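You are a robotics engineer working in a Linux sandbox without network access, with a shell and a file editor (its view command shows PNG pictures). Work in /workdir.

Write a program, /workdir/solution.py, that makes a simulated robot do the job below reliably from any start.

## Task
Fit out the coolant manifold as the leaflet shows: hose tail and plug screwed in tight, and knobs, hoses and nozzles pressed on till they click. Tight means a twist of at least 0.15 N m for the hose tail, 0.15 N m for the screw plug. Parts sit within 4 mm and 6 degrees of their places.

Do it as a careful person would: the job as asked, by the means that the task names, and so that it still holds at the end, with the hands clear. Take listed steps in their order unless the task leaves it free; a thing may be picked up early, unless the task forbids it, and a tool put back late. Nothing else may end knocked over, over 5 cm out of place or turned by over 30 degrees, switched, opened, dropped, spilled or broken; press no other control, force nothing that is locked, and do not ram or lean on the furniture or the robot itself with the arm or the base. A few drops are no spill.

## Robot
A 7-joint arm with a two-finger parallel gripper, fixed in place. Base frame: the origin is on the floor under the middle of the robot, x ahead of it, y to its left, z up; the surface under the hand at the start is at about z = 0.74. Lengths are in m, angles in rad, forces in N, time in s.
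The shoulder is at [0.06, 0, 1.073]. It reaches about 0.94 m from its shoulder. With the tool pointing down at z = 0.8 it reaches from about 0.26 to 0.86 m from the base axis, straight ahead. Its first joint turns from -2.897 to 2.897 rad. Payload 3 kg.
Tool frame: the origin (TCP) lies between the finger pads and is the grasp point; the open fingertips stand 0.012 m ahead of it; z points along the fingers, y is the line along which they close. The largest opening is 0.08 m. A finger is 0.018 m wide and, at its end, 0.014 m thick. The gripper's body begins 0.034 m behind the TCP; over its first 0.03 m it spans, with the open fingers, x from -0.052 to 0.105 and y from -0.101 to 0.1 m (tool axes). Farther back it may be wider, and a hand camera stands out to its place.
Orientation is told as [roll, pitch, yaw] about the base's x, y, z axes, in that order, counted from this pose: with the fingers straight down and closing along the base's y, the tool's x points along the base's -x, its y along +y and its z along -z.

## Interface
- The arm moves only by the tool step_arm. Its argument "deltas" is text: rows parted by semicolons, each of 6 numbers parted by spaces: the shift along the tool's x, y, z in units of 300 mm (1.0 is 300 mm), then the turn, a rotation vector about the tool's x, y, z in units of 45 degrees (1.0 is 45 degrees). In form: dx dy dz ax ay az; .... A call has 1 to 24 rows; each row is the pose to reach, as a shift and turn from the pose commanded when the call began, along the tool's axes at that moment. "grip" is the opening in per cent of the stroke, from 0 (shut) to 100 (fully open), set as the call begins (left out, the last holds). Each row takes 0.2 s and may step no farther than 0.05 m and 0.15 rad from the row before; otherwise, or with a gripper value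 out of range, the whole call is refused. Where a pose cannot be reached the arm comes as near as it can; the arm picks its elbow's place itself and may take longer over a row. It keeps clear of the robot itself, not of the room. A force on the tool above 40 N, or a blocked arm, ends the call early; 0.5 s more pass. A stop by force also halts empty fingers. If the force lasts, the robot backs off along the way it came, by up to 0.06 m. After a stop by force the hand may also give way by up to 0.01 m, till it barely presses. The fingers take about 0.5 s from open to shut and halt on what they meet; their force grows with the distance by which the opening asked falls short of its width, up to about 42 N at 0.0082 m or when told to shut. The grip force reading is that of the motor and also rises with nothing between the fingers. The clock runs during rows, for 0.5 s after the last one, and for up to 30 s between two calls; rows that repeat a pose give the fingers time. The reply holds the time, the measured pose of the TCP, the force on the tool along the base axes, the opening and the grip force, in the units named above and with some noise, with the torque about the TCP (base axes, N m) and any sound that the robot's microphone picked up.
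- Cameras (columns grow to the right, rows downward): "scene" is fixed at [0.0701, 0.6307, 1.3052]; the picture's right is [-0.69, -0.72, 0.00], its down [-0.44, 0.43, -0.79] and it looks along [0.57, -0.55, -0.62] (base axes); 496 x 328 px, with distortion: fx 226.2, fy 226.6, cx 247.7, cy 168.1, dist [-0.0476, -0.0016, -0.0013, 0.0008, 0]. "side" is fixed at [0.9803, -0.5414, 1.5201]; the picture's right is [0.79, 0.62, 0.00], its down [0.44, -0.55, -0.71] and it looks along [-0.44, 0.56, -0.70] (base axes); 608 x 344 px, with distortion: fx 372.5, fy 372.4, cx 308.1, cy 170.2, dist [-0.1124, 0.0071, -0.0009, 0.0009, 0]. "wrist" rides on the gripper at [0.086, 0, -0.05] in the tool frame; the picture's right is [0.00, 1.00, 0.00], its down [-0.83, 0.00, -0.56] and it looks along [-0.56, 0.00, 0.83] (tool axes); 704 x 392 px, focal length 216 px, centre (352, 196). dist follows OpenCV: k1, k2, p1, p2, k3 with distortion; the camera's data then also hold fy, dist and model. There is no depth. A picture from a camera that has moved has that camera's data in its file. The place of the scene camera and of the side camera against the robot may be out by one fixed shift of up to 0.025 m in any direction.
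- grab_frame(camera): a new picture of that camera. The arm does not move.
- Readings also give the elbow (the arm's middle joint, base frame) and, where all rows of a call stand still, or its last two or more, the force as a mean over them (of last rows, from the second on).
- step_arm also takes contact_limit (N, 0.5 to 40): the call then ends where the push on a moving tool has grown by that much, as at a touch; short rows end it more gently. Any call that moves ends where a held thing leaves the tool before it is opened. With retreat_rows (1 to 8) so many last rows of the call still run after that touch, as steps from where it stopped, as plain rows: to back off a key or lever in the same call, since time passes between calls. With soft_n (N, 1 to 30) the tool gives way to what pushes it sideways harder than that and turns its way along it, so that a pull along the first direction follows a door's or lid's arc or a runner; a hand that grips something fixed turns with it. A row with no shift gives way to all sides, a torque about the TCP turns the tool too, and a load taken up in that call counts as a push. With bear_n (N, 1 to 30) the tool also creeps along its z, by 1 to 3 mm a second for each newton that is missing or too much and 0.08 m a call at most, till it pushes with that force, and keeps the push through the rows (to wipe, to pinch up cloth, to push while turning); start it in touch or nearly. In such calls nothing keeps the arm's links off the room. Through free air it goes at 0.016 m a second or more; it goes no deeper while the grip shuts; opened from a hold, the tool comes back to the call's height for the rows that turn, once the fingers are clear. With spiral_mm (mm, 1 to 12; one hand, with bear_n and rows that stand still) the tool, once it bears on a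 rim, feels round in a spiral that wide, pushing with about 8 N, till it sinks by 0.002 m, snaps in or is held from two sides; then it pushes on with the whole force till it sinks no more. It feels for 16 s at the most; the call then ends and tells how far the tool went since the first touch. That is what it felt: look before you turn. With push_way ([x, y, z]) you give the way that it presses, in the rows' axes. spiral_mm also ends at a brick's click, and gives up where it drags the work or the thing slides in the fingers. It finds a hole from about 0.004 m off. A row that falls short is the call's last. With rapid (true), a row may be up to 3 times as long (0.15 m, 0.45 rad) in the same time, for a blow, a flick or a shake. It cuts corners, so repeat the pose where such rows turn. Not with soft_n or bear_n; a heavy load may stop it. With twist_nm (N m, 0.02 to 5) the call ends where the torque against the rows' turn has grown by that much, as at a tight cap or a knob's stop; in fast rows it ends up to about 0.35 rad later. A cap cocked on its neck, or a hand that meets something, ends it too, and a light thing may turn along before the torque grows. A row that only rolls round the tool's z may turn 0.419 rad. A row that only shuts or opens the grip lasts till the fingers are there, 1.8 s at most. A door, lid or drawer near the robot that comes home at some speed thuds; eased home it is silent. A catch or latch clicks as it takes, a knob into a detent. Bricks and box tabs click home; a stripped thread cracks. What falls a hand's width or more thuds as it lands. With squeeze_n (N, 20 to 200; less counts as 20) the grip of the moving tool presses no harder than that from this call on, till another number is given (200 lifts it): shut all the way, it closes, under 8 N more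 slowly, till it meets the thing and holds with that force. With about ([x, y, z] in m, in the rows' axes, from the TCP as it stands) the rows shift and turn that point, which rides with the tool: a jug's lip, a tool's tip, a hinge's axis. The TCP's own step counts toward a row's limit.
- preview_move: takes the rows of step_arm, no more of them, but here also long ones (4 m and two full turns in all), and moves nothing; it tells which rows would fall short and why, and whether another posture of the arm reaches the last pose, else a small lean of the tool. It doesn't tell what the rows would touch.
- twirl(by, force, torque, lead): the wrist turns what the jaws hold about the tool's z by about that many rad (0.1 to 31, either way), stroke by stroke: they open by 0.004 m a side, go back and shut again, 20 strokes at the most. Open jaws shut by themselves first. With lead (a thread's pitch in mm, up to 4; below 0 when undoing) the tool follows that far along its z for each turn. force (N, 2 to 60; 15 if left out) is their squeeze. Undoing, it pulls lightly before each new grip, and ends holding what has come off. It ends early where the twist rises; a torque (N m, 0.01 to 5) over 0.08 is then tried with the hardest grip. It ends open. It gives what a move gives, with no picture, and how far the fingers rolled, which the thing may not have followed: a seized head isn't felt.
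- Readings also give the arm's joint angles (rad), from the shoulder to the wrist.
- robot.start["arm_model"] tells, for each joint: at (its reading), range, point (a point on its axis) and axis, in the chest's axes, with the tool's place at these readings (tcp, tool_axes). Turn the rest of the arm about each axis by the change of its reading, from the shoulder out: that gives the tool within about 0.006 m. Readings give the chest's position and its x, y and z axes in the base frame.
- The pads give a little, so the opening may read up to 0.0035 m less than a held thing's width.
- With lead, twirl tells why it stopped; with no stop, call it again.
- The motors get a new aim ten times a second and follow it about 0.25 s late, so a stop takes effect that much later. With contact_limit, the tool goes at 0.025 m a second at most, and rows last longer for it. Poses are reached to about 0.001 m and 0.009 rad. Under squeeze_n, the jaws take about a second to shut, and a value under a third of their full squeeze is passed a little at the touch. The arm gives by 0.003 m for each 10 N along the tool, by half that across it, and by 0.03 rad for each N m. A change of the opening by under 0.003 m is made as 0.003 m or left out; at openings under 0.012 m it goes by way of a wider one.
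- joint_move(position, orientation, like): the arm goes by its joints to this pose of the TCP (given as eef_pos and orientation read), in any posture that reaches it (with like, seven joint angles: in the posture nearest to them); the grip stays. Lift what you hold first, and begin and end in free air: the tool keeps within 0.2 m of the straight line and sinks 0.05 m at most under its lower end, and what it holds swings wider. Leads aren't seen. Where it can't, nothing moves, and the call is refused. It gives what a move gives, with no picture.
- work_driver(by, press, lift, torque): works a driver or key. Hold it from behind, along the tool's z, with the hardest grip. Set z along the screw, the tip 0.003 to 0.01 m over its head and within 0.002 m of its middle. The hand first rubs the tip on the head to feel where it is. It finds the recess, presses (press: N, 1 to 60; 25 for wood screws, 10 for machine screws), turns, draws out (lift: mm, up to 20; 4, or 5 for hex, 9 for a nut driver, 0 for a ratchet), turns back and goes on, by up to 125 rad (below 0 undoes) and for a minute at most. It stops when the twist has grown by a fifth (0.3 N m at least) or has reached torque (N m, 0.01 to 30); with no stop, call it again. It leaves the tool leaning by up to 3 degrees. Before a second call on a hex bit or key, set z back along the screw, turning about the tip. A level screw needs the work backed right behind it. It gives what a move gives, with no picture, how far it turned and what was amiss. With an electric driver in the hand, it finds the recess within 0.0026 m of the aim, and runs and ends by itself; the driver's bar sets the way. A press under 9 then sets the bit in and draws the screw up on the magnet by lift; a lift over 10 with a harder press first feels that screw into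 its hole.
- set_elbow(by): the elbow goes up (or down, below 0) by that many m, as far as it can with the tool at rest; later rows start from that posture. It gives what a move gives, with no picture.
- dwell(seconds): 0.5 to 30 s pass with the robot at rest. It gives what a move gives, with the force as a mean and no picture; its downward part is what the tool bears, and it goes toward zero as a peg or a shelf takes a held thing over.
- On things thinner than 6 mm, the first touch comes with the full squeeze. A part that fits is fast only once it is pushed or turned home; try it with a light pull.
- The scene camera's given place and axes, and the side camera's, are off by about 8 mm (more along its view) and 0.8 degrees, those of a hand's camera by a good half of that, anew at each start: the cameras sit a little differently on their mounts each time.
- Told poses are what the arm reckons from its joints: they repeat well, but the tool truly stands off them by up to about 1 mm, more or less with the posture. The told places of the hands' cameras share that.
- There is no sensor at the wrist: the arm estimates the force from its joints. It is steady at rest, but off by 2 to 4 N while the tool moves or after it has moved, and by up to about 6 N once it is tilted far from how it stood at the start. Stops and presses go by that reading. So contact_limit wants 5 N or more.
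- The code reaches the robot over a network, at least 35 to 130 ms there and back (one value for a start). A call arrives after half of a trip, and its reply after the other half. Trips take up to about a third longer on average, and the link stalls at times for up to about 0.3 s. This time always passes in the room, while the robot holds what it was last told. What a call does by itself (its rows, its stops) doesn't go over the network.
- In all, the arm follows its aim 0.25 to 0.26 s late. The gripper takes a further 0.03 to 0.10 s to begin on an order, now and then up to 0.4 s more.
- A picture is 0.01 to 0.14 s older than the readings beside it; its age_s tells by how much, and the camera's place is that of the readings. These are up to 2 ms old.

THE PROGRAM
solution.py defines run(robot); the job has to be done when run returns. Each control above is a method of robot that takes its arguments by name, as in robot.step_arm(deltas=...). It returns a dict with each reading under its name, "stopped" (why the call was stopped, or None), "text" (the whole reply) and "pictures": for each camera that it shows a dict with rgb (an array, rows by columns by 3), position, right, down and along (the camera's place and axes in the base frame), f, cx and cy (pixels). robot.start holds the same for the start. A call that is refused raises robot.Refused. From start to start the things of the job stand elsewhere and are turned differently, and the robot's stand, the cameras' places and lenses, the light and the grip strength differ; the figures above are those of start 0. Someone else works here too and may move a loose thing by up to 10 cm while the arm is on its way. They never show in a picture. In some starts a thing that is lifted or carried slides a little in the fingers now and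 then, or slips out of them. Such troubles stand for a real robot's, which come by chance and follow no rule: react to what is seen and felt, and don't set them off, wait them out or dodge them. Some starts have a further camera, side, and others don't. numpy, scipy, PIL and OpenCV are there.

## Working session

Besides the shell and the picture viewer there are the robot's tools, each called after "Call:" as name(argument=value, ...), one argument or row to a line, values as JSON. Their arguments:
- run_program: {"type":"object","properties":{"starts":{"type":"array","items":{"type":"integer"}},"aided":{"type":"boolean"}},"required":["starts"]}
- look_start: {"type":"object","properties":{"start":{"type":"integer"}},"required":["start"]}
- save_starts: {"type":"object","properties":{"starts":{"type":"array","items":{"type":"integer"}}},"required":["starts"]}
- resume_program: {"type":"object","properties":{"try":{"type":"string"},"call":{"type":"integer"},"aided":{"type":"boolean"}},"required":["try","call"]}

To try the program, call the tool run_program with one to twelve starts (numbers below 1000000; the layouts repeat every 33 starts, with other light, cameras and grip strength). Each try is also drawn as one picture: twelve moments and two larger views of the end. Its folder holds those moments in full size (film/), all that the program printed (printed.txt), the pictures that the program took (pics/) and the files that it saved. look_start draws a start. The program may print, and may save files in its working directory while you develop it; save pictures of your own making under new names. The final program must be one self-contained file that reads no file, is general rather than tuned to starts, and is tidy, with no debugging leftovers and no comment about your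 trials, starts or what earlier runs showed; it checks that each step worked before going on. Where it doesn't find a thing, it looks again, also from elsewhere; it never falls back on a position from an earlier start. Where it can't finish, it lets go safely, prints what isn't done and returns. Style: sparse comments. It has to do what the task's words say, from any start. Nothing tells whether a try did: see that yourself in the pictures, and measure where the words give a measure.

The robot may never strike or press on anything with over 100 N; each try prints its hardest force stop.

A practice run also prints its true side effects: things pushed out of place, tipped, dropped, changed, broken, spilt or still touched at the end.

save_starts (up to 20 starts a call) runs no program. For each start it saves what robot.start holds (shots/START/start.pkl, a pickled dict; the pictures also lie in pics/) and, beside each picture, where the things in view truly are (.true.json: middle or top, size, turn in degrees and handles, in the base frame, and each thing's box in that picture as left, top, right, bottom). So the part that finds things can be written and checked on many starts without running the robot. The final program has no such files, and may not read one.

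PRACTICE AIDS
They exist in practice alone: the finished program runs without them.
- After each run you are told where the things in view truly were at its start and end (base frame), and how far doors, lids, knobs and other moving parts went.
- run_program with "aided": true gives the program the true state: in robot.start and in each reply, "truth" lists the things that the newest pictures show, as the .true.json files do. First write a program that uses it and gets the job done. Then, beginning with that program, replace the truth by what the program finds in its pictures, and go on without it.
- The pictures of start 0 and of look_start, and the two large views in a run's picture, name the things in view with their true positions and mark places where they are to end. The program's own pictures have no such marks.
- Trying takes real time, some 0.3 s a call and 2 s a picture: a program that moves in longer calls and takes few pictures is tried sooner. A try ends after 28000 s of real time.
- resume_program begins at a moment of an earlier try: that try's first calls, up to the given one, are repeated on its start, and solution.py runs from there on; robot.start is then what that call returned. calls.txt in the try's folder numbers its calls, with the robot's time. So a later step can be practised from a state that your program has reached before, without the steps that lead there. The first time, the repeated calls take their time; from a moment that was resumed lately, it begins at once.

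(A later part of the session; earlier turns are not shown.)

```bash
cd /workdir; cat src/d_bench.py src/e_arm.py src/f_plan.py
```

```text
# ---------------------------------------------------------------- the bench

class Thing:
    def __init__(self, shape, T):
        self.shape, self.T = shape, T
        self.seated, self.tries, self.failed = False, 0, []

    @property
    def skin(self):
        return apply(self.T, self.shape.skin)

    @property
    def middle(self):
        return apply(self.T, self.shape.middle)[0]


def resting(shape, direction):
    """Orientations in which the shape can stand or lie, in families."""
    yaws = np.arange(0, shape.repeat - .01, 20 * DEG) if shape.repeat else [0]
    families = [[turn(Z * yaw) for yaw in yaws]]
    if shape.height < .02:
        families.append([turn(X * np.pi)])
    rolls = np.arange(0, shape.repeat - .01, 45 * DEG if shape.keyed else 30 * DEG) if shape.repeat else [0]
    for side in (direction, direction + np.pi):
        families.append([turn(Z * (side + yaw)) @ turn(Y * shape.lying) @ turn(Z * roll)
                         for yaw in np.arange(-4, 4) * np.pi / 8 for roll in rolls])
    return families


def toppled(shape, R):
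    """The orientation in which a shape comes to rest when it is let go."""
    tilt = np.arccos(np.clip(R[2, 2], -1, 1))
    rest = min((0, shape.lying, np.pi), key=lambda rest: abs(rest - tilt))
    axis = np.cross(Z, R[:, 2])
    return turn(axis / (norm(axis) + 1e-12) * (rest - tilt)) @ R


class Bench:
    """What is known of the manifold, its trays, the leaflet and the parts."""

    def __init__(self, frame):
        self.frame, self.things = frame, []
        self.leaflet = frame @ pose((.06, 0, TABLE * MM))

    @property
    def table(self):
        return self.frame[2, 3] + TABLE * MM

    def at(self, x, y, height=0.):
        return apply(self.frame, np.array([x, y, TABLE * MM + height]))[0]

    def solids(self):
        return Boxes([(self.frame, *box) for box in BLOCKS + TABS]
                     + [(self.leaflet @ T, low, high) for T, low, high in LEAFLET])

    def support(self, points):
        """Height of the surface under points."""
        local = apply(inv(self.frame), points)[:, :2] / MM
        level = np.full(len(local), float(TABLE))
        for low, high in BLOCKS:
            level[((local > low[:2]) & (local < high[:2])).all(1)] = high[2]
        return self.frame[2, 3] + level * MM

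    def laid(self, shape, R, spot):
        """The pose of a shape, turned by R, that rests with its middle over spot."""
        foot = spot - R @ shape.middle
        foot[2] = self.support(spot[None])[0] - (shape.hull @ R[2]).min()
        return pose(foot, R)

    def obstacles(self, *without):
        return Obstacles(self, [thing for thing in self.things if thing not in without])

    def shows_gone(self, thing, view):
        """Whether a near view shows the thing's place empty; None if it does not show the place."""
        core = thing.middle + .6 * (thing.skin - thing.middle)
        if norm(thing.middle - view.camera[:3, 3]) > .35 or view.sees(core, self.solids()).mean() < .8:
            return None
        return np.max([view.sample(name, core) for name in {other.shape.colour for other in self.things}], 0).mean() < .4

    def refine(self, shape, T, views, reaches=(4, 3, 2, 2), level=True):
        """The pose that fits the views best, and how many outline points agree with it."""
        solids, spin = self.solids(), .3 if shape.repeat else 1e-5
        T = fit(group(shape), T, views, reaches, [.005] * 3 + [.15, .15, spin], solids, T[:3, :3], shape.middle)
        lean = swing(T[:3, 2], Z * np.sign(T[2, 2]))
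        if level and norm(lean) < min(8 * DEG, .002 / shape.height):
            middle = apply(T, shape.middle)[0]
            T = pose(middle, turn(lean)) @ pose(-middle) @ T
            T = fit(group(shape), T, views, (2, 2), [.004] * 3 + [1e-5, 1e-5, spin], solids, pivot=shape.middle)
        return T, agreement(group(shape), T, views, solids)

    def identify(self, shapes, spots, direction, views, known=()):
        """The shape and pose that best explain the views around some spots."""
        guesses = list(known)
        for shape in shapes:
            for family in resting(shape, direction):
                poses = [self.laid(shape, R, spot) for spot, R in product(spots, family)]
                guesses.append((shape, max(poses, key=lambda T: sum(view.cover(shape, T) for view in views[:3]))))
        best, most = None, 0
        for shape, T in guesses:
            T, counts = self.refine(shape, T, views, (8, 6, 4, 3, 2, 2))
            scale = [norm(T[:3, 3] - view.camera[:3, 3]) for view in views]
            score = np.dot(1.4 * counts[:, 0] - .4 * counts[:, 1], scale)
            sunk = self.table - apply(T, shape.hull)[:, 2].min()
            teetering = .9 < abs(T[2, 2]) < .9999
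            score *= (share(counts) > .5) * (sunk < .0035) * (1 - .2 * teetering)
            if shape is KNOB and abs(T[2, 2]) > .9:
                score *= 1 if self.shows_bore(T, views) == (T[2, 2] < 0) else .5
            if score > most:
                best, most = Thing(shape, T), score
        return best, most

    @staticmethod
    def shows_bore(T, views):
        top = apply(T, np.array([0, 0, KNOB.height * (T[2, 2] > 0)]))
        ring = top + lathe((9, 0), sides=8)

        def red(view, points):
            x, y = np.clip(view.project(points) + .5, 0, view.size - 1).astype(int).T
            return np.median(view.image[y, x, 0])

        return np.median([red(view, top + lathe((2, 0), sides=8)) / (red(view, ring) + 1) for view in views]) < .8

    def best_views(self, spot, views, count=4):
        solids = self.solids()
        near = [view for view in views if view.sees(spot + lathe((9, 0), (9, 8), sides=4), solids).mean() > .7]
        return sorted(near, key=lambda view: norm(view.camera[:3, 3] - spot))[:count]

    def find(self, shapes, views):
        """Looks for the shapes all over the bench; a shape may be named more than once."""
        cell = 4 * MM
        x, y = np.meshgrid(np.arange(-.36, .34, cell), np.arange(-.64, .64, cell))
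        grid = apply(self.frame, np.c_[x.ravel(), y.ravel(), np.zeros(x.size)])
        grid[:, 2] = self.support(grid) + 8 * MM
        behind = apply(inv(self.leaflet), grid)
        taken = np.concatenate([apply(self.frame, FITTINGS)] + [thing.skin for thing in self.things if thing.seated])
        free = (behind[:, 0] < 0) | (np.abs(behind[:, 1]) > .215)
        free &= cKDTree(taken[:, :2]).query(grid[:, :2], distance_upper_bound=4 * MM)[0] > 1
        solids = self.solids()
        distances = [norm(grid - view.camera[:3, 3]) for view in views]
        weights = np.array([view.sees(grid, solids) * (d < .6) / d ** 2 for view, d in zip(views, distances)])
        free &= (weights > 0).sum(0) > 1
        found = []
        for colour in sorted({shape.colour for shape in shapes}):
            kinds = sorted({shape for shape in shapes if shape.colour == colour}, key=lambda shape: shape.name)
            votes = (weights * [view.sample(colour, grid) for view in views]).sum(0) / (weights.sum(0) + 1e-9)
            votes = ((votes > .55) & free).reshape(x.shape).astype(np.uint8)
            for _ in range(14):
                density = cv2.GaussianBlur(votes.astype(np.float32), (0, 0), 1.8) * votes
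                if density.max() < .4:
                    break
                labels = cv2.connectedComponents(votes)[1].ravel()
                peak = grid[density.argmax()]
                patch = labels == labels[density.argmax()]
                if patch.sum() < 600:
                    centre = grid[patch].mean(0)
                    direction = heading(np.linalg.svd(grid[patch, :2] - centre[:2], full_matrices=False)[2][0])
                    near = self.best_views(peak, views)
                    spots = [centre, peak] if norm(centre - peak) > cell else [centre]
                    thing, score = self.identify(kinds, spots, direction, near) if len(near) > 1 else (None, 0)
                    if thing:
                        found.append((score, thing))
                        patch = cKDTree(thing.skin[:, :2]).query(grid[:, :2], distance_upper_bound=.009)[0] < 1
                        patch |= norm(grid - peak) < .008
                votes[patch.reshape(x.shape)] = 0
        wanted, things = list(shapes), []
        for _, thing in sorted(found, key=lambda entry: -entry[0]):
            if thing.shape in wanted and all(norm(thing.middle - other.middle) > .012 for other in things):
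                wanted.remove(thing.shape)
                things.append(thing)
        return things


class Obstacles:
    """The bench as it stands, for checking poses of the hand."""

    def __init__(self, bench, things):
        self.table, self.solids = bench.table, bench.solids()
        self.wall = inv(bench.frame)
        self.parts = np.concatenate([apply(bench.frame, np.r_[FITTINGS, PEGS])] + [thing.skin for thing in things])
        self.points = np.r_[self.parts, self.solids.edges(.008)]
        self.tree = cKDTree(self.parts)

    def height_over(self, points):
        """Distance of points from the table, the solids and the back wall."""
        return np.min([self.solids.distance(points).min(-1), points[..., 2] - self.table,
                       BACK_WALL - (points @ self.wall[0, :3] + self.wall[0, 3])], axis=0)

    def room(self, poses, gap):
        """For each pose: room under the fingertips, beside the fingers and around the hand's body."""
        boxes = hand(gap)
        corners = self.height_over(apply(poses, boxes.corners.reshape(-1, 3)))
        room = np.c_[corners[:, :8 * FINGER_BOXES].min(1), np.full(len(poses), .05), corners[:, 8 * FINGER_BOXES:].min(1)]
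        for k, T in enumerate(poses):
            local = (self.points - T[:3, 3]) @ T[:3, :3]
            local = local[(np.abs(local - (.02, 0, -.14)) < (.125, .13, .18)).all(1)]
            if len(local):
                distance = boxes.distance(local)
                room[k, 1:] = np.minimum(room[k, 1:], (distance[:, :FINGER_BOXES].min(), distance[:, FINGER_BOXES:].min()))
        return room

    def clearance(self, poses, gap, load=None):
        least = self.room(poses, gap).min()
        if load is not None:
            points = apply(poses, load)
            least = min(least, self.height_over(points).min(), self.tree.query(points, distance_upper_bound=.03)[0].min())
        return least

    def blocks_sight(self, eye, target):
        line = np.linspace(target + (eye - target) * .03 / norm(eye - target), eye, 30)
        return self.solids.hide(eye, target[None])[0] or self.tree.query(line)[0].min() < .01


# ---------------------------------------------------------------- the arm

def lean_and_yaw(T):
    lean = swing(-Z, T[:3, 2])
    return lean, heading(turn(-lean) @ -T[:3, 0])


def unwound(T, q):
    """The hand's yaw, counted on the side of the wrist's dead zone that posture q is on."""
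    rough = q[0] + q[2] - q[6]
    return rough + wrap(lean_and_yaw(T)[1] - rough)


def leg(a, b, yaw_a, yaw_b, step=.03):
    """Poses from a (left out) to b, a row apart."""
    lean_a, lean_b = lean_and_yaw(a)[0], lean_and_yaw(b)[0]
    count = max(norm(b[:3, 3] - a[:3, 3]) / step, (abs(yaw_b - yaw_a) + norm(lean_b - lean_a)) / .12)
    return np.array([pose(a[:3, 3] + t * (b[:3, 3] - a[:3, 3]),
                          turn(lean_a + t * (lean_b - lean_a)) @ facing(yaw_a + t * (yaw_b - yaw_a)))
                     for t in np.linspace(0, 1, int(count) + 2)[1:]])


class Arm:
    """The robot's calls, its latest readings and its reach."""

    def __init__(self, robot):
        self.robot, start = robot, robot.start
        model = start['arm_model']
        chest = pose(start['chest position'], np.array(start['chest axes']).T)
        self.pivots = apply(chest, np.array(model['point']))
        self.axes = np.array(model['axis']) @ chest[:3, :3].T
        self.axes /= norm(self.axes)[:, None]
        self.spins = np.cross(np.eye(3), self.axes[:, None])
        self.tool = chest @ pose(model['tcp'], np.array(model['tool_axes']).T)
        self.at = np.array(model['at'])
        self.low, self.high = np.array(model['range']).T
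        self.low[3] = .52
        self.clicks = 0
        self.read(start)

    def read(self, reply):
        self.T = pose(reply['eef_pos'], Rotation.from_euler('xyz', reply['orientation']).as_matrix() @ DOWN)
        self.q = np.array(reply['joint angles'])
        self.force = np.array(reply.get('mean force', reply['ft_force']))
        self.torque = np.array(reply['ft_torque'])
        self.gap, self.elbow = reply['finger_gap'], np.array(reply['elbow'])
        self.stopped, self.squeezing = reply['stopped'], reply['grip_force'] > 5
        self.clicks += any(word in str(reply.get('heard')) for word in ('snap', 'click'))
        return reply

    @property
    def yaw(self):
        return unwound(self.T, self.q)

    def forward(self, q):
        R, p, axes, pivots = np.eye(3), np.zeros(3), [], []
        for axis, pivot, K, angle in zip(self.axes, self.pivots, self.spins, q - self.at):
            axes.append(R @ axis)
            pivots.append(R @ pivot + p)
            R = R @ (np.eye(3) + np.sin(angle) * K + (1 - np.cos(angle)) * K @ K)
            p = pivots[-1] - R @ pivot
        T = pose(p, R) @ self.tool
        return T, np.c_[np.cross(axes, T[:3, 3] - pivots), .3 * np.array(axes)].T

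    def solve(self, T, q, margin, centring):
        for _ in range(25):
            q = np.clip(q, self.low + margin, self.high - margin)
            now, J = self.forward(q)
            error = np.r_[T[:3, 3] - now[:3, 3], .3 * turn_of(T[:3, :3] @ now[:3, :3].T)]
            if norm(error) < 5e-4:
                return q
            inverse = J.T @ np.linalg.inv(J @ J.T + 1e-4 * np.eye(6))
            step = inverse @ error - centring * q[2] * (np.eye(7) - inverse @ J)[2]
            q = q + step * min(1, .6 / np.abs(step).max())
        return None

    def posture(self, T):
        """Joint angles that reach T with the elbow up and well inside their ranges, or None."""
        if norm(T[:3, 3] - .21 * T[:3, 2] - self.pivots[1]) > .81:
            return None
        azimuth = heading(T[:3, 3] - self.pivots[0])
        roll = wrap(lean_and_yaw(T)[1] - azimuth - np.pi / 4) + np.pi / 4
        return self.solve(T, np.array([azimuth, .4, 0, 2, 0, .7, -roll]), .14, .5)

    def can_follow(self, poses):
        q = self.q
        for T in poses[::-2][::-1]:
            q = self.solve(T, q, .02, 0)
            if q is None:
                return False
        return True

    def rows(self, steps, **options):
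        """One call; steps are poses in the frame of the tool as last commanded."""
        table = np.c_[steps[:, :3, 3] / .3, turn_of(steps[:, :3, :3]) / (np.pi / 4)]
        deltas = '; '.join(' '.join(f'{value:.6f}' for value in row) for row in table)
        return self.read(self.robot.step_arm(deltas=deltas, **options))

    def follow(self, poses, **options):
        for part in np.array_split(poses, np.ceil(len(poses) / 21)):
            self.rows(inv(self.T) @ np.r_[part, part[[-1] * 3]], **options)
            if self.stopped:
                raise Trouble(f'the arm was stopped: {self.stopped}')
            if self.off(part[-1]) > .015:
                raise Trouble('the arm fell short')

    def off(self, T, point=np.zeros(3)):
        return norm(apply(T, point) - apply(self.T, point))[0] + .06 * norm(turn_of(T[:3, :3] @ self.T[:3, :3].T))

    def move(self, T, step=.03, **options):
        """A straight move with less than half a turn."""
        yaw = self.yaw
        self.follow(leg(self.T, T, yaw, yaw + wrap(lean_and_yaw(T)[1] - yaw), step), **options)

    def settle(self, T, point=np.zeros(3)):
        """Corrects the pose till the given point of the tool frame is where T has it."""
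        for _ in range(4):
            if self.off(T, point) < .5 * MM:
                break
            self.move(T)

    def nudge(self, shift=np.zeros(3), rotation=np.zeros(3), **options):
        """Adds to the commanded pose, in the base's axes, and feels the force at rest."""
        R = self.T[:3, :3]
        return self.rows(np.array([pose(shift @ R, turn(rotation @ R))] * 4), **options)

    def raise_elbow(self):
        """Brings the elbow back over the line to the wrist if it has wandered sideways."""
        across = np.cross(Z, self.T[:3, 3] - .21 * self.T[:3, 2] - self.pivots[1])
        if abs((self.elbow - self.pivots[1]) @ across) > .1 * norm(across):
            self.read(self.robot.set_elbow(by=.1))

    def grip(self, gap):
        self.rows(np.array([pose()] * 5), grip=float(np.clip(100 * gap / FULL_GAP, 0, 100)))


# ---------------------------------------------------------------- choosing grips

PITCHES = np.arange(-55, 65.1, 2.5) * DEG
PITCHED = np.array([pose(R=facing(0, pitch)) for pitch in PITCHES])
SPINS = np.array([pose(R=turn(Z * yaw)) for yaw in np.arange(24) * 15 * DEG])
NEEDED_ROOM = np.array([1, 1, 2.5]) * MM


class Grip:
    """A way to take a thing: the hand's pose, the thing's pose in it, and the jaws' widths.

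    seat: the thing's pose when fitted with this grip, if it can be; rough: only good for carrying.
    """

    def __init__(self, T, held, width, opening, merit, rough=False):
        self.T, self.width, self.opening, self.merit, self.rough = T, width, opening, merit, rough
        self.held = self.planned = held
        self.seat = None


def comfort(room):
    """A merit for the three kinds of room; minus infinity where one is too small."""
    merit = np.minimum(room, (.003, .005, .015)) @ (2, 2, 1) / MM
    return np.where((room >= NEEDED_ROOM).all(-1), merit, -np.inf)


def approach_comfort(obstacles, poses, opening):
    merit = comfort(obstacles.room(poses, opening))
    for lift in (.015, .035):
        good = np.isfinite(merit)
        if good.any():
            merit[good] = np.minimum(merit[good], comfort(obstacles.room(shifted(poses[good], lift * Z), opening)))
    return merit


def clears_own_part(thing, grip):
    """Whether the open hand comes down, and the fingers close, without meeting the thing elsewhere."""
    above = np.array([shifted(grip.T, lift * MM * Z) for lift in (0, 5, 10, 20)])
    return (hand(grip.width + 2 * MM).distance(apply(inv(grip.T), thing.skin)).min() > 0
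            and hand(grip.opening).distance(apply(inv(above), thing.skin)).min() > 0)


def reachable(arm, T):
    return arm.posture(T) is not None and arm.posture(shifted(T, .04 * Z)) is not None


def tried(thing, poses):
    """For each pose, how often the hand has had trouble with the thing when turned about like that."""
    return sum(((R * poses[:, :3, :3]).sum((1, 2)) > 1 + 2 * np.cos(20 * DEG) for R in thing.failed), np.zeros(len(poses)))


def fitting_grip(arm, obstacles, thing, seat):
    """The best grip with which an upright thing can go straight on its seat, or None."""
    shape, best, most = thing.shape, None, -np.inf
    if tilt_of(thing.T) > 5 * DEG:
        return None
    spins = SPINS[[6, 18]] if shape is FLAT else SPINS
    for pitch in np.array([0] if shape.screw else [0, -6, 6, -12, 12, -18, 18, -25, 25, 32, 40, 48]) * DEG:
        if most > 28 - 20 * abs(pitch):
            break
        G = pose(shape.hold * Z, facing(0, pitch))
        picks, places = thing.T @ spins @ G, seat @ spins @ G
        at_seat = approach_comfort(obstacles, places, shape.width + .008) - 8 * tried(thing, places)
        at_seat[[not (np.isfinite(merit) and reachable(arm, T)) for T, merit in zip(places, at_seat)]] = -np.inf
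        for spare, cost in ((.013, 0), (.007, 4)):
            at_pick = approach_comfort(obstacles, picks, shape.width + spare) - 8 * tried(thing, picks)
            for i in np.nonzero(np.isfinite(at_pick))[0]:
                j = i if shape is BENT else at_seat.argmax()
                ahead = min(picks[i, :3, 3] @ -picks[i, :3, 0], 0) + min(places[j, :3, 3] @ -places[j, :3, 0], 0)
                merit = min(at_pick[i], at_seat[j]) + .1 * at_pick[i] + 3 * ahead - 20 * abs(pitch) - cost
                grip = Grip(picks[i], inv(spins[i] @ G), shape.width, shape.width + spare, merit)
                if merit > most and clears_own_part(thing, grip) and reachable(arm, picks[i]):
                    most, best = merit, grip
                    best.seat = seat @ spins[j] @ inv(spins[i])
    return best


@lru_cache(None)
def side_grips(shape):
    """Poses of the hand in the shape's frame that close along its y, with width and merit."""
    grips = []
    for low, high, width in shape.zones:
        zone = np.outer(np.linspace(low, high, 20), Z)
        for height, pitch in product(np.linspace(low + .004, high - .004, 3), np.arange(-180, 180, 5) * DEG):
            for x, z in product((-5, 0, 5), (0, 3, 6, 8.5)):
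                G = pose(height * Z, facing(0, pitch)) @ pose((-x * MM, 0, -z * MM))
                line = apply(inv(G), zone) / MM
                length = ((np.abs(line[:, 0]) < 8) & (line[:, 2] > -6) & (line[:, 2] < 11)).mean() * (high - low) / MM
                if length > 6.5:
                    grips.append((G, width, min(length, 12) - .3 * abs(x) - .4 * max(z - 3, 0)))
    return tuple(map(np.array, zip(*grips)))


def square_grips(thing):
    """Poses of the hand in the thing's frame that close across its axis and about level."""
    up = thing.T[2, :3]
    G, width, merit = side_grips(thing.shape)
    if abs(up[2]) > .97:
        spins, costs = SPINS, np.zeros(len(SPINS))
    else:
        rolls = np.array([0, -8, 8, 180, 172, 188]) * DEG
        spins = np.array([pose(R=turn(Z * (heading(up) + roll))) for roll in rolls])
        costs = np.array([0, 5, 5, 0, 5, 5])
    return (spins[:, None] @ G).reshape(-1, 4, 4), np.tile(width, len(spins)), (merit - costs[:, None]).ravel()


def slant_grips(thing):
    """Poses of the hand in the thing's frame that close on its bulk from any side, only to carry it."""
    shape, grips = thing.shape, []
    skin = apply(thing.T, shape.fine_skin)
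    bulk = apply(thing.T, shape.bulk)[0]
    for yaw, pitch in product(np.arange(0, 360, 10) * DEG, np.arange(-35, 51, 5) * DEG):
        R = facing(yaw, pitch)
        x, y, z = ((skin - bulk) @ R).T / MM
        for across, back in product((-5, 0, 5), (0, 3, 6, 8, 10)):
            between = np.abs(x - across) < 9
            pads, reached = between & (z + back < 12.5), between & (z + back < 10)
            if reached.any() and np.ptp(y[reached]) > np.ptp(y[between]) - 2.5:
                low, high = y[pads].min(), y[pads].max()
                skew = abs(x[pads & (y < low + .5)].mean() - x[pads & (y > high - .5)].mean()) / (high - low + 1)
                if skew < .5 and high - low < 60:
                    T = pose(bulk + R @ (across, (low + high) / 2, -back) * MM, R)
                    grips.append((inv(thing.T) @ T, np.ceil(high - low) * MM, -10 * skew - .3 * abs(across) - .6 * back))
    return tuple(map(np.array, zip(*grips))) if grips else (np.zeros((0, 4, 4)), np.zeros(0), np.zeros(0))


def setting_down(shape, G, width, tilt_now):
    """For each grip the best pitch of the hand at which to put the shape on the table, and its merit."""
    tilt = np.arccos(np.clip(G[:, 2, :3] @ PITCHED[:, 2, :3].T, -1, 1))
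    merit = np.full(tilt.shape, -np.inf)
    slack = min(12 * DEG, .011 / shape.height)
    for rest, worth in ((np.pi, 0), (shape.lying, 60), (0, 120)):
        if rest < tilt_now + .5:
            near = np.abs(tilt - rest) < slack
            merit[near] = worth - 1.2 * np.abs(tilt - rest)[near] / DEG
    k, p = np.nonzero(np.isfinite(merit))
    up = np.einsum('kij,kj->ki', G[k, :3, :3], PITCHED[p, 2, :3])
    ups, which = np.unique(up.round(3), axis=0, return_inverse=True)
    lowest = (ups @ shape.hull.T).min(1)[which.ravel()] - (up * G[k, :3, 3]).sum(1)
    room = apply(PITCHED, hand(width.max() + .008).corners.reshape(-1, 3))[..., 2].min(1)[p] - lowest
    merit[k, p] += np.where(room < 1.2 * MM, -np.inf, 2 * np.minimum(room, .003) / MM - 3 * np.abs(PITCHES[p]))
    return PITCHES[merit.argmax(1)], merit.max(1)


def handling_grip(arm, obstacles, thing, kind):
    """The grip of that kind that brings a thing nearest to standing upright, or None."""
    G, width, merit = kind(thing)
    poses = thing.T @ G
    good = poses[:, 2, 2] < -.5
    for w in np.unique(width):
        some = good & (width == w)
        good[some] = apply(poses[some], hand(w + .007).corners.reshape(-1, 3))[..., 2].min(1) > obstacles.table + MM
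    G, width, merit, poses = G[good], width[good], merit[good], poses[good]
    if not good.any():
        return None
    rough = kind is slant_grips
    progress = 0 if rough else setting_down(thing.shape, G, width, tilt_of(thing.T))[1]
    merit = merit + progress - 3 * np.arccos(np.minimum(-poses[:, 2, 2], 1)) - 8 * tried(thing, poses)
    best, most, reach = None, -np.inf, {}
    for k in np.argsort(-merit):
        if merit[k] + 31 <= most or not np.isfinite(merit[k]):
            break
        key = np.round(poses[k, :3, :3], 3).tobytes()
        for spare, cost in ((.013, 0), (.007, 4)):
            if reach.get(key) is False or merit[k] + comfort(obstacles.room(poses[[k]], width[k] + spare))[0] - cost <= most:
                continue
            if key not in reach:
                reach[key] = reachable(arm, poses[k])
            total = merit[k] + approach_comfort(obstacles, poses[[k]], width[k] + spare)[0] - cost
            grip = Grip(poses[k], inv(G[k]), width[k], width[k] + spare, total, rough)
            if total > most and reach[key] and clears_own_part(thing, grip):
                most, best = total, grip
    return best


def next_grip(arm, obstacles, thing, seat):
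    return (fitting_grip(arm, obstacles, thing, seat) or handling_grip(arm, obstacles, thing, square_grips)
            or handling_grip(arm, obstacles, thing, slant_grips))
```

```bash
cd /workdir; sed -n 1,330p src/g_job.py
```

```text
# ---------------------------------------------------------------- the job

class Job:
    def __init__(self, robot):
        self.robot, self.arm, self.eye = robot, Arm(robot), Eye(robot.start)
        self.bench = None
        self.thing = self.grip = None
        self.todo = list(STEPS)
        self.stale = False

    # ---- getting about

    def look(self):
        picture = self.robot.grab_frame(camera='wrist')['pictures']['wrist']
        return View(self.eye, picture, self.arm.T[:3, 3], self.arm.gap)

    def route(self, goal, obstacles, margin):
        """Legs up, across and down to goal that keep the margin, or None."""
        arm, bench = self.arm, self.bench
        q = arm.posture(goal)
        if q is None:
            return None
        load = apply(self.grip.held, self.thing.shape.skin) if self.grip else None
        start, yaws = arm.T, (arm.yaw, unwound(goal, q))
        lowest = min(start[2, 3], goal[2, 3])
        for level, back in product(np.arange(lowest, bench.table + .42, .025), (None, .0, .08, .16)):
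            a, b = (shifted(T, Z * max(level - T[2, 3], 0)) for T in (start, goal))
            stops = [(a, yaws[0]), (b, yaws[1])]
            if back is not None:
                if level < bench.table + .12:
                    continue
                for k, (T, yaw) in enumerate(list(stops)):
                    inward = T[:3, 3] - back * bench.frame[:3, 0]
                    inward[:2] *= np.clip(norm(inward[:2]), .42, .72) / norm(inward[:2])
                    stops.insert(1 + k, (pose(inward, facing(yaw)), yaw))
            across = np.concatenate([leg(p, r, u, v) for (p, u), (r, v) in zip(stops, stops[1:])])
            checked = np.concatenate([[a]] + [leg(p, r, u, v, .012) for (p, u), (r, v) in zip(stops, stops[1:])])
            if obstacles.clearance(checked, arm.gap, load) < margin:
                continue
            legs = [leg(start, a, yaws[0], yaws[0]), across, leg(b, goal, yaws[1], yaws[1])]
            if arm.can_follow(np.concatenate(legs)):
                return [part for part, length in zip(legs, (a[2, 3] - start[2, 3], 1, b[2, 3] - goal[2, 3])) if length > MM]
        return None

    def go(self, goal):
        if not self.grip:
            self.arm.raise_elbow()
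        obstacles = self.bench.obstacles(self.thing if self.grip else None)
        legs = self.route(goal, obstacles, .014) or self.route(goal, obstacles, .005)
        for poses in legs or ():
            self.arm.follow(poses)
        return bool(legs)

    def travel(self, goal):
        if not self.go(goal):
            raise Trouble('there is no free way')

    def viewpoints(self, target, height, count, thing=None):
        """Poses from which the camera sees target from well different sides."""
        obstacles, others = self.bench.obstacles(), self.bench.obstacles(thing)
        ahead = heading(self.bench.frame[:3, 0])
        options = []
        for yaw, pitch, rise in product(np.arange(-100, 181, 20) * DEG, np.array([-24, -12, 0, 14]) * DEG, (0, .03, .07)):
            R = facing(ahead + yaw, pitch)
            for back in (0, .05, .1):
                T = pose(target - (height + rise) * R[:, 2] - back * target / norm(target[:2]) * (1, 1, 0), R)
                options.append((T, abs(yaw) / 25 + abs(pitch) / 3 + 3 * rise + 3 * back))
        chosen, sides = [], []
        while options and len(chosen) < count:
            rays = np.array([apply(T, CAMERA[:3, 3])[0] - target for T, _ in options])
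            rays /= norm(rays)[:, None]
            spread = np.arccos(np.clip(rays @ np.array(sides).T, -1, 1)).min(1) if sides else np.zeros(len(rays))
            for k in np.argsort([cost for _, cost in options] - np.minimum(spread, .9)):
                T = options[k][0]
                options[k] = None
                q = apply(inv(T @ CAMERA), target)[0]
                if (abs(q[0]) < q[2] and -.6 * q[2] < q[1] < .2 * q[2] and obstacles.clearance(T[None], FULL_GAP) > .018
                        and not others.blocks_sight(apply(T, CAMERA[:3, 3])[0], target) and self.arm.posture(T) is not None):
                    chosen.append(T)
                    sides.append(rays[k])
                    break
            options = [option for option in options if option]
        return sorted(chosen, key=lambda T: abs(unwound(T, self.arm.posture(T)) - self.arm.yaw))

    def views_from(self, poses):
        views = []
        if self.arm.gap < FULL_GAP - .005:
            self.arm.grip(FULL_GAP)
        for T in poses:
            if self.go(T):
                views.append(self.look())
        return views

    # ---- finding things

    def find_manifold(self):
        start = self.robot.start
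        table = .74
        view = View(self.eye, start['pictures']['wrist'], start['eef_pos'], start['finger_gap'])
        height = max(self.arm.T[2, 3], table + .3)
        for azimuth in np.array([0, 25, 50, 75, -25, -50, -75, 0]) * DEG:
            frame = spot_manifold(view, table)
            if frame is not None:
                return frame, view
            there = pose(turn(Z * azimuth) @ (.42, 0, height), facing(azimuth))
            self.arm.move(pose(self.arm.T[:3, 3] * (1, 1, 0) + height * Z, self.arm.T[:3, :3]), grip=100)
            self.arm.move(there)
            view = self.look()
        raise Trouble('the manifold was not found')

    def place_leaflet(self, views):
        rim = np.array([self.bench.at(.16, y) for y in np.linspace(-.25, .25, 11)])
        views = sorted(views, key=lambda view: -view.sees(rim).sum())[:6]
        leaflet, score = spot_leaflet(views, self.bench.frame)
        if score > .3:
            self.bench.leaflet = leaflet

    def calibrate(self, views, reaches):
        """Fits the manifold's pose and the camera's mount together."""
        bench = self.bench
        views = [view for view in views if norm(view.camera[:3, 3] - bench.frame[:3, 3]) < .42]
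        spread = [.01, .01, .01, 1e-5, 1e-5, .03]
        bench.frame = fit(FITTING_GROUPS, bench.frame, views, reaches, spread, eye=self.eye)
        bench.frame = fit(MANIFOLD_GROUPS, bench.frame, views, (2, 2, 2), spread, eye=self.eye)
        return share(agreement(FITTING_GROUPS, bench.frame, views))

    def survey_views(self, shift):
        spots = [(-.17, y, 1) for y in (-.3, 0, .3)] + [(.05, y, 2) for y in (.42, .21, 0, -.22, -.44)]
        views = []
        for x, y, count in spots:
            target = self.bench.at(x + shift, y + 2 * shift, .02)
            views += self.views_from(self.viewpoints(target, .21 + abs(shift) / 2, count))
        return views

    def survey(self, views=None):
        """Finds all parts that are still loose, from more sides if need be."""
        bench = self.bench
        wanted = [step.shape for step in self.todo]
        views = views or self.survey_views(0)
        for shift in (.05, -.05, None):
            self.place_leaflet(views)
            loose = bench.find(wanted, views)
            bench.things = [thing for thing in bench.things if thing.seated] + loose
            if len(loose) == len(wanted) or shift is None:
                break
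            views = views[-13:] + self.survey_views(shift)

    def set_up(self):
        arm = self.arm
        frame, view = self.find_manifold()
        self.bench = bench = Bench(frame)
        ahead = heading(frame[:3, 0])
        views = [view]
        arm.move(pose(arm.T[:3, 3] * (1, 1, 0) + max(arm.T[2, 3], bench.table + .28) * Z, arm.T[:3, :3]), grip=100)
        for side in (1, -1):
            arm.move(pose(bench.at(-.1, .1 * side, .25), facing(ahead - .3 * side)))
            views.append(self.look())
        self.calibrate(views, (12, 10, 8, 6, 4, 3))
        self.place_leaflet(views)
        views += self.survey_views(0)
        self.calibrate(views, (8, 6, 4, 3, 2))
        self.survey(views)
        close = []
        for y, height in ((.06, .075), (-.06, .075), (0, .1)):
            close += self.views_from(self.viewpoints(bench.at(0, y, .04), height, 3))
        if self.calibrate(close + views, (6, 4, 3, 2, 2)) < .5:
            raise Trouble('the manifold does not show clearly')
        self.place_leaflet(views)
        for thing in bench.things:
            thing.T = bench.refine(thing.shape, thing.T, bench.best_views(thing.middle, views))[0]

    def confirm(self, view):
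        if any(self.bench.shows_gone(thing, view) for thing in self.bench.things if not thing.seated):
            self.stale = True
            raise Trouble('something has been moved')

    def inspect(self, thing):
        """Two near views of a thing."""
        height = .075 + thing.skin[:, 2].max() - thing.middle[2]
        views = self.views_from(self.viewpoints(thing.middle, height, 2, thing))
        if len(views) < 2:
            views += self.views_from(self.viewpoints(thing.middle, height + .06, 3, thing))
        if len(views) < 2:
            raise Trouble(f'the {thing.shape.name} cannot be looked at')
        return views

    def locate(self, thing):
        """Measures where a loose thing is now; gives the views used."""
        views = self.inspect(thing)
        found, _ = self.bench.identify([thing.shape], [thing.middle], heading(thing.T[:3, 2]), views,
                                       known=[(thing.shape, thing.T)])
        if found:
            thing.T = found.T
        for view in views:
            self.confirm(view)
        if not found:
            self.stale = True
            raise Trouble(f'the {thing.shape.name} is not where it was')
        return views

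    # ---- handling

    def take(self, thing, grip, views):
        """Shuts the fingers on a thing, after a last look from just above it."""
        arm, shape = self.arm, thing.shape
        arm.grip(grip.opening)
        self.travel(shifted(grip.T, Z * (thing.skin[:, 2].max() + .018 - fingertips(grip.T, grip.opening))))
        view = self.look()
        self.confirm(view)
        T, counts = self.bench.refine(shape, thing.T, views + [view])
        shift = (apply(T, shape.middle)[0] - thing.middle) * (1, 1, 0)
        if norm(shift) > .003 or (counts[-1, 0] < .35 * counts[-1, 1] and len(thing.failed) < 2):
            raise Trouble(f'the {shape.name} has shifted')
        goal = shifted(grip.T, shift)
        arm.settle(shifted(goal, Z * (arm.T[2, 3] - goal[2, 3])))
        arm.move(shifted(goal, .003 * Z), step=.005, contact_limit=9)
        arm.move(goal)
        arm.settle(goal)
        arm.grip(0)
        self.thing, self.grip = thing, grip
        grip.held = pose((inv(arm.T) @ goal)[:3, 3] * (1, 0, 1)) @ grip.held
        self.check_grip()

    def lift(self):
        self.arm.move(shifted(self.arm.T, .03 * Z), step=.01)
        self.look_in_hand()

    def holding(self):
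        return self.grip is not None and self.arm.gap > .003

    def check_grip(self):
        if not self.holding():
            raise Trouble(f'the {self.thing.shape.name} is not in the hand')

    def look_in_hand(self):
        """Measures how the held thing sits between the fingers."""
        self.check_grip()
        shape, view, held = self.thing.shape, self.look(), self.grip.held
        pivot = inv(held)[:3, 3]

        def fitted(tilt, slide, freedom):
            T = shifted(view.tool @ pose(R=turn(Y * tilt * DEG)) @ held, -slide * MM * Z)
            spread = [.0015, .0004, .002, freedom / 10, freedom, freedom / 10]
            T = fit(group(shape), T, [view], (8, 6, 4, 3, 2, 2), spread, None, view.tool[:3, :3], pivot)
            hits, total = agreement(group(shape), T, [view])[0]
            return inv(view.tool) @ T, hits / (total + 20)

        best, most = held, .15
        for tilt, slide in ((0, 0), (7, 0), (-7, 0), (0, 5), (18, 0), (-18, 0), (0, 10), (35, 0), (-35, 0)):
            found, score = fitted(tilt, slide, .12)
            if score > most + .15:
                best, most = found, score
            if most > .65:
                break
        # A lean too small to measure counts as none.
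        if best is not held and norm(turn_of(best[:3, :3] @ held[:3, :3].T)) < min(3 * DEG, MM / norm(pivot)):
            best = fitted(0, 0, 1e-4)[0]
        self.grip.held = best

    def feel_down(self, goal, point, limit, step=1.2 * MM, zero=None):
        """Lowers the hand toward goal till it pushes with limit or a part clicks; keeps the push straight."""
        arm = self.arm
        target, clicks = apply(goal, point)[0], arm.clicks
        if zero is None:
            arm.nudge(-.5 * MM * Z)
            zero = arm.force
        for _ in range(60):
            load, error = arm.force - zero, target - apply(arm.T, point)[0]
            if load[2] > limit or arm.clicks > clicks or arm.stopped or error[2] > 2.5 * MM:
                break
            sideways = norm(load[:2])
            shift = .3 * MM * load[:2] * max(1 - 1.2 / (sideways + 1e-9), 0) + .5 * error[:2] * (sideways < 2.5)
            rotation = turn_of(goal[:3, :3] @ arm.T[:3, :3].T)
            arm.nudge(np.r_[shift, -step * (1 + .4 * (load[2] > 4))], .5 * rotation * (norm(rotation) > .008))
        return zero

    def ease(self, zero):
        """Takes the load off the tool."""
        for _ in range(4):
            load = self.arm.force - zero
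            if norm(load) < 2:
                break
            radial = self.arm.T[:3, 3] * (1, 1, 0) / norm(self.arm.T[:2, 3])
            self.arm.nudge(MM * (.35 * load + .1 * load[2] * Z + .15 * (load[2] * radial + load @ radial * Z)))

    def let_go(self):
        """Opens the fingers and lifts them off the thing."""
        arm, thing = self.arm, self.thing
        thing.T = arm.T @ self.grip.held
        opening, self.grip = arm.gap + .009, None
        arm.grip(opening)
        self.rise_from(thing)

    def rise_from(self, thing):
        arm = self.arm
        arm.move(shifted(arm.T, Z * max(thing.skin[:, 2].max() + .02 - fingertips(arm.T, arm.gap), .02)), step=.01)

    def resting_pitch(self):
        """The hand's pitch at which the held thing is best set down."""
        grip = self.grip
        pitches, merit = setting_down(self.thing.shape, inv(grip.held)[None], np.array([grip.width]), np.pi)
        return pitches[0] if np.isfinite(merit[0]) and not grip.rough else np.arcsin(grip.T[2, 0])

    def over_table(self, spot, yaw):
        """The hand's pose with the held thing touching the table at spot."""
        R = facing(yaw, self.resting_pitch())
        return self.bench.laid(self.thing.shape, R @ self.grip.held[:3, :3], spot) @ inv(self.grip.held)

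    def places(self):
        """Free patches of the table with a yaw of the hand, those first from which the thing is best taken again."""
        arm, bench, shape = self.arm, self.bench, self.thing.shape
        obstacles = bench.obstacles(self.thing)
        spots = [bench.at(x, y) for x in (-.16, -.2, -.24) for y in np.arange(-.25, .26, .05)]
        spots.sort(key=lambda spot: abs(norm(spot[:2]) - .5) + .1 * norm(spot - arm.T[:3, 3])
                   - 3 * min(obstacles.tree.query(spot)[0], .13))
        for some in np.split(np.array(spots), 11):
            options = []
            for spot in some:
                yaws = heading(spot) + np.arange(12) * 30 * DEG
                goals = np.array([self.over_table(spot, yaw) for yaw in yaws])
                later = np.zeros(len(yaws))
                for k, T in enumerate(goals @ self.grip.held):
                    if tilt_of(T) > .5:
                        thing = Thing(shape, bench.laid(shape, toppled(shape, T[:3, :3]), spot))
                        grip = handling_grip(arm, obstacles, thing, square_grips)
                        later[k] = grip.merit if grip else 0
                merits = later + (np.roll(later, 1) + np.roll(later, -1)) / 2 - 3 * np.abs(wrap(yaws - heading(spot) - .7))
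                for yaw, goal, merit in zip(yaws, goals, merits):
```

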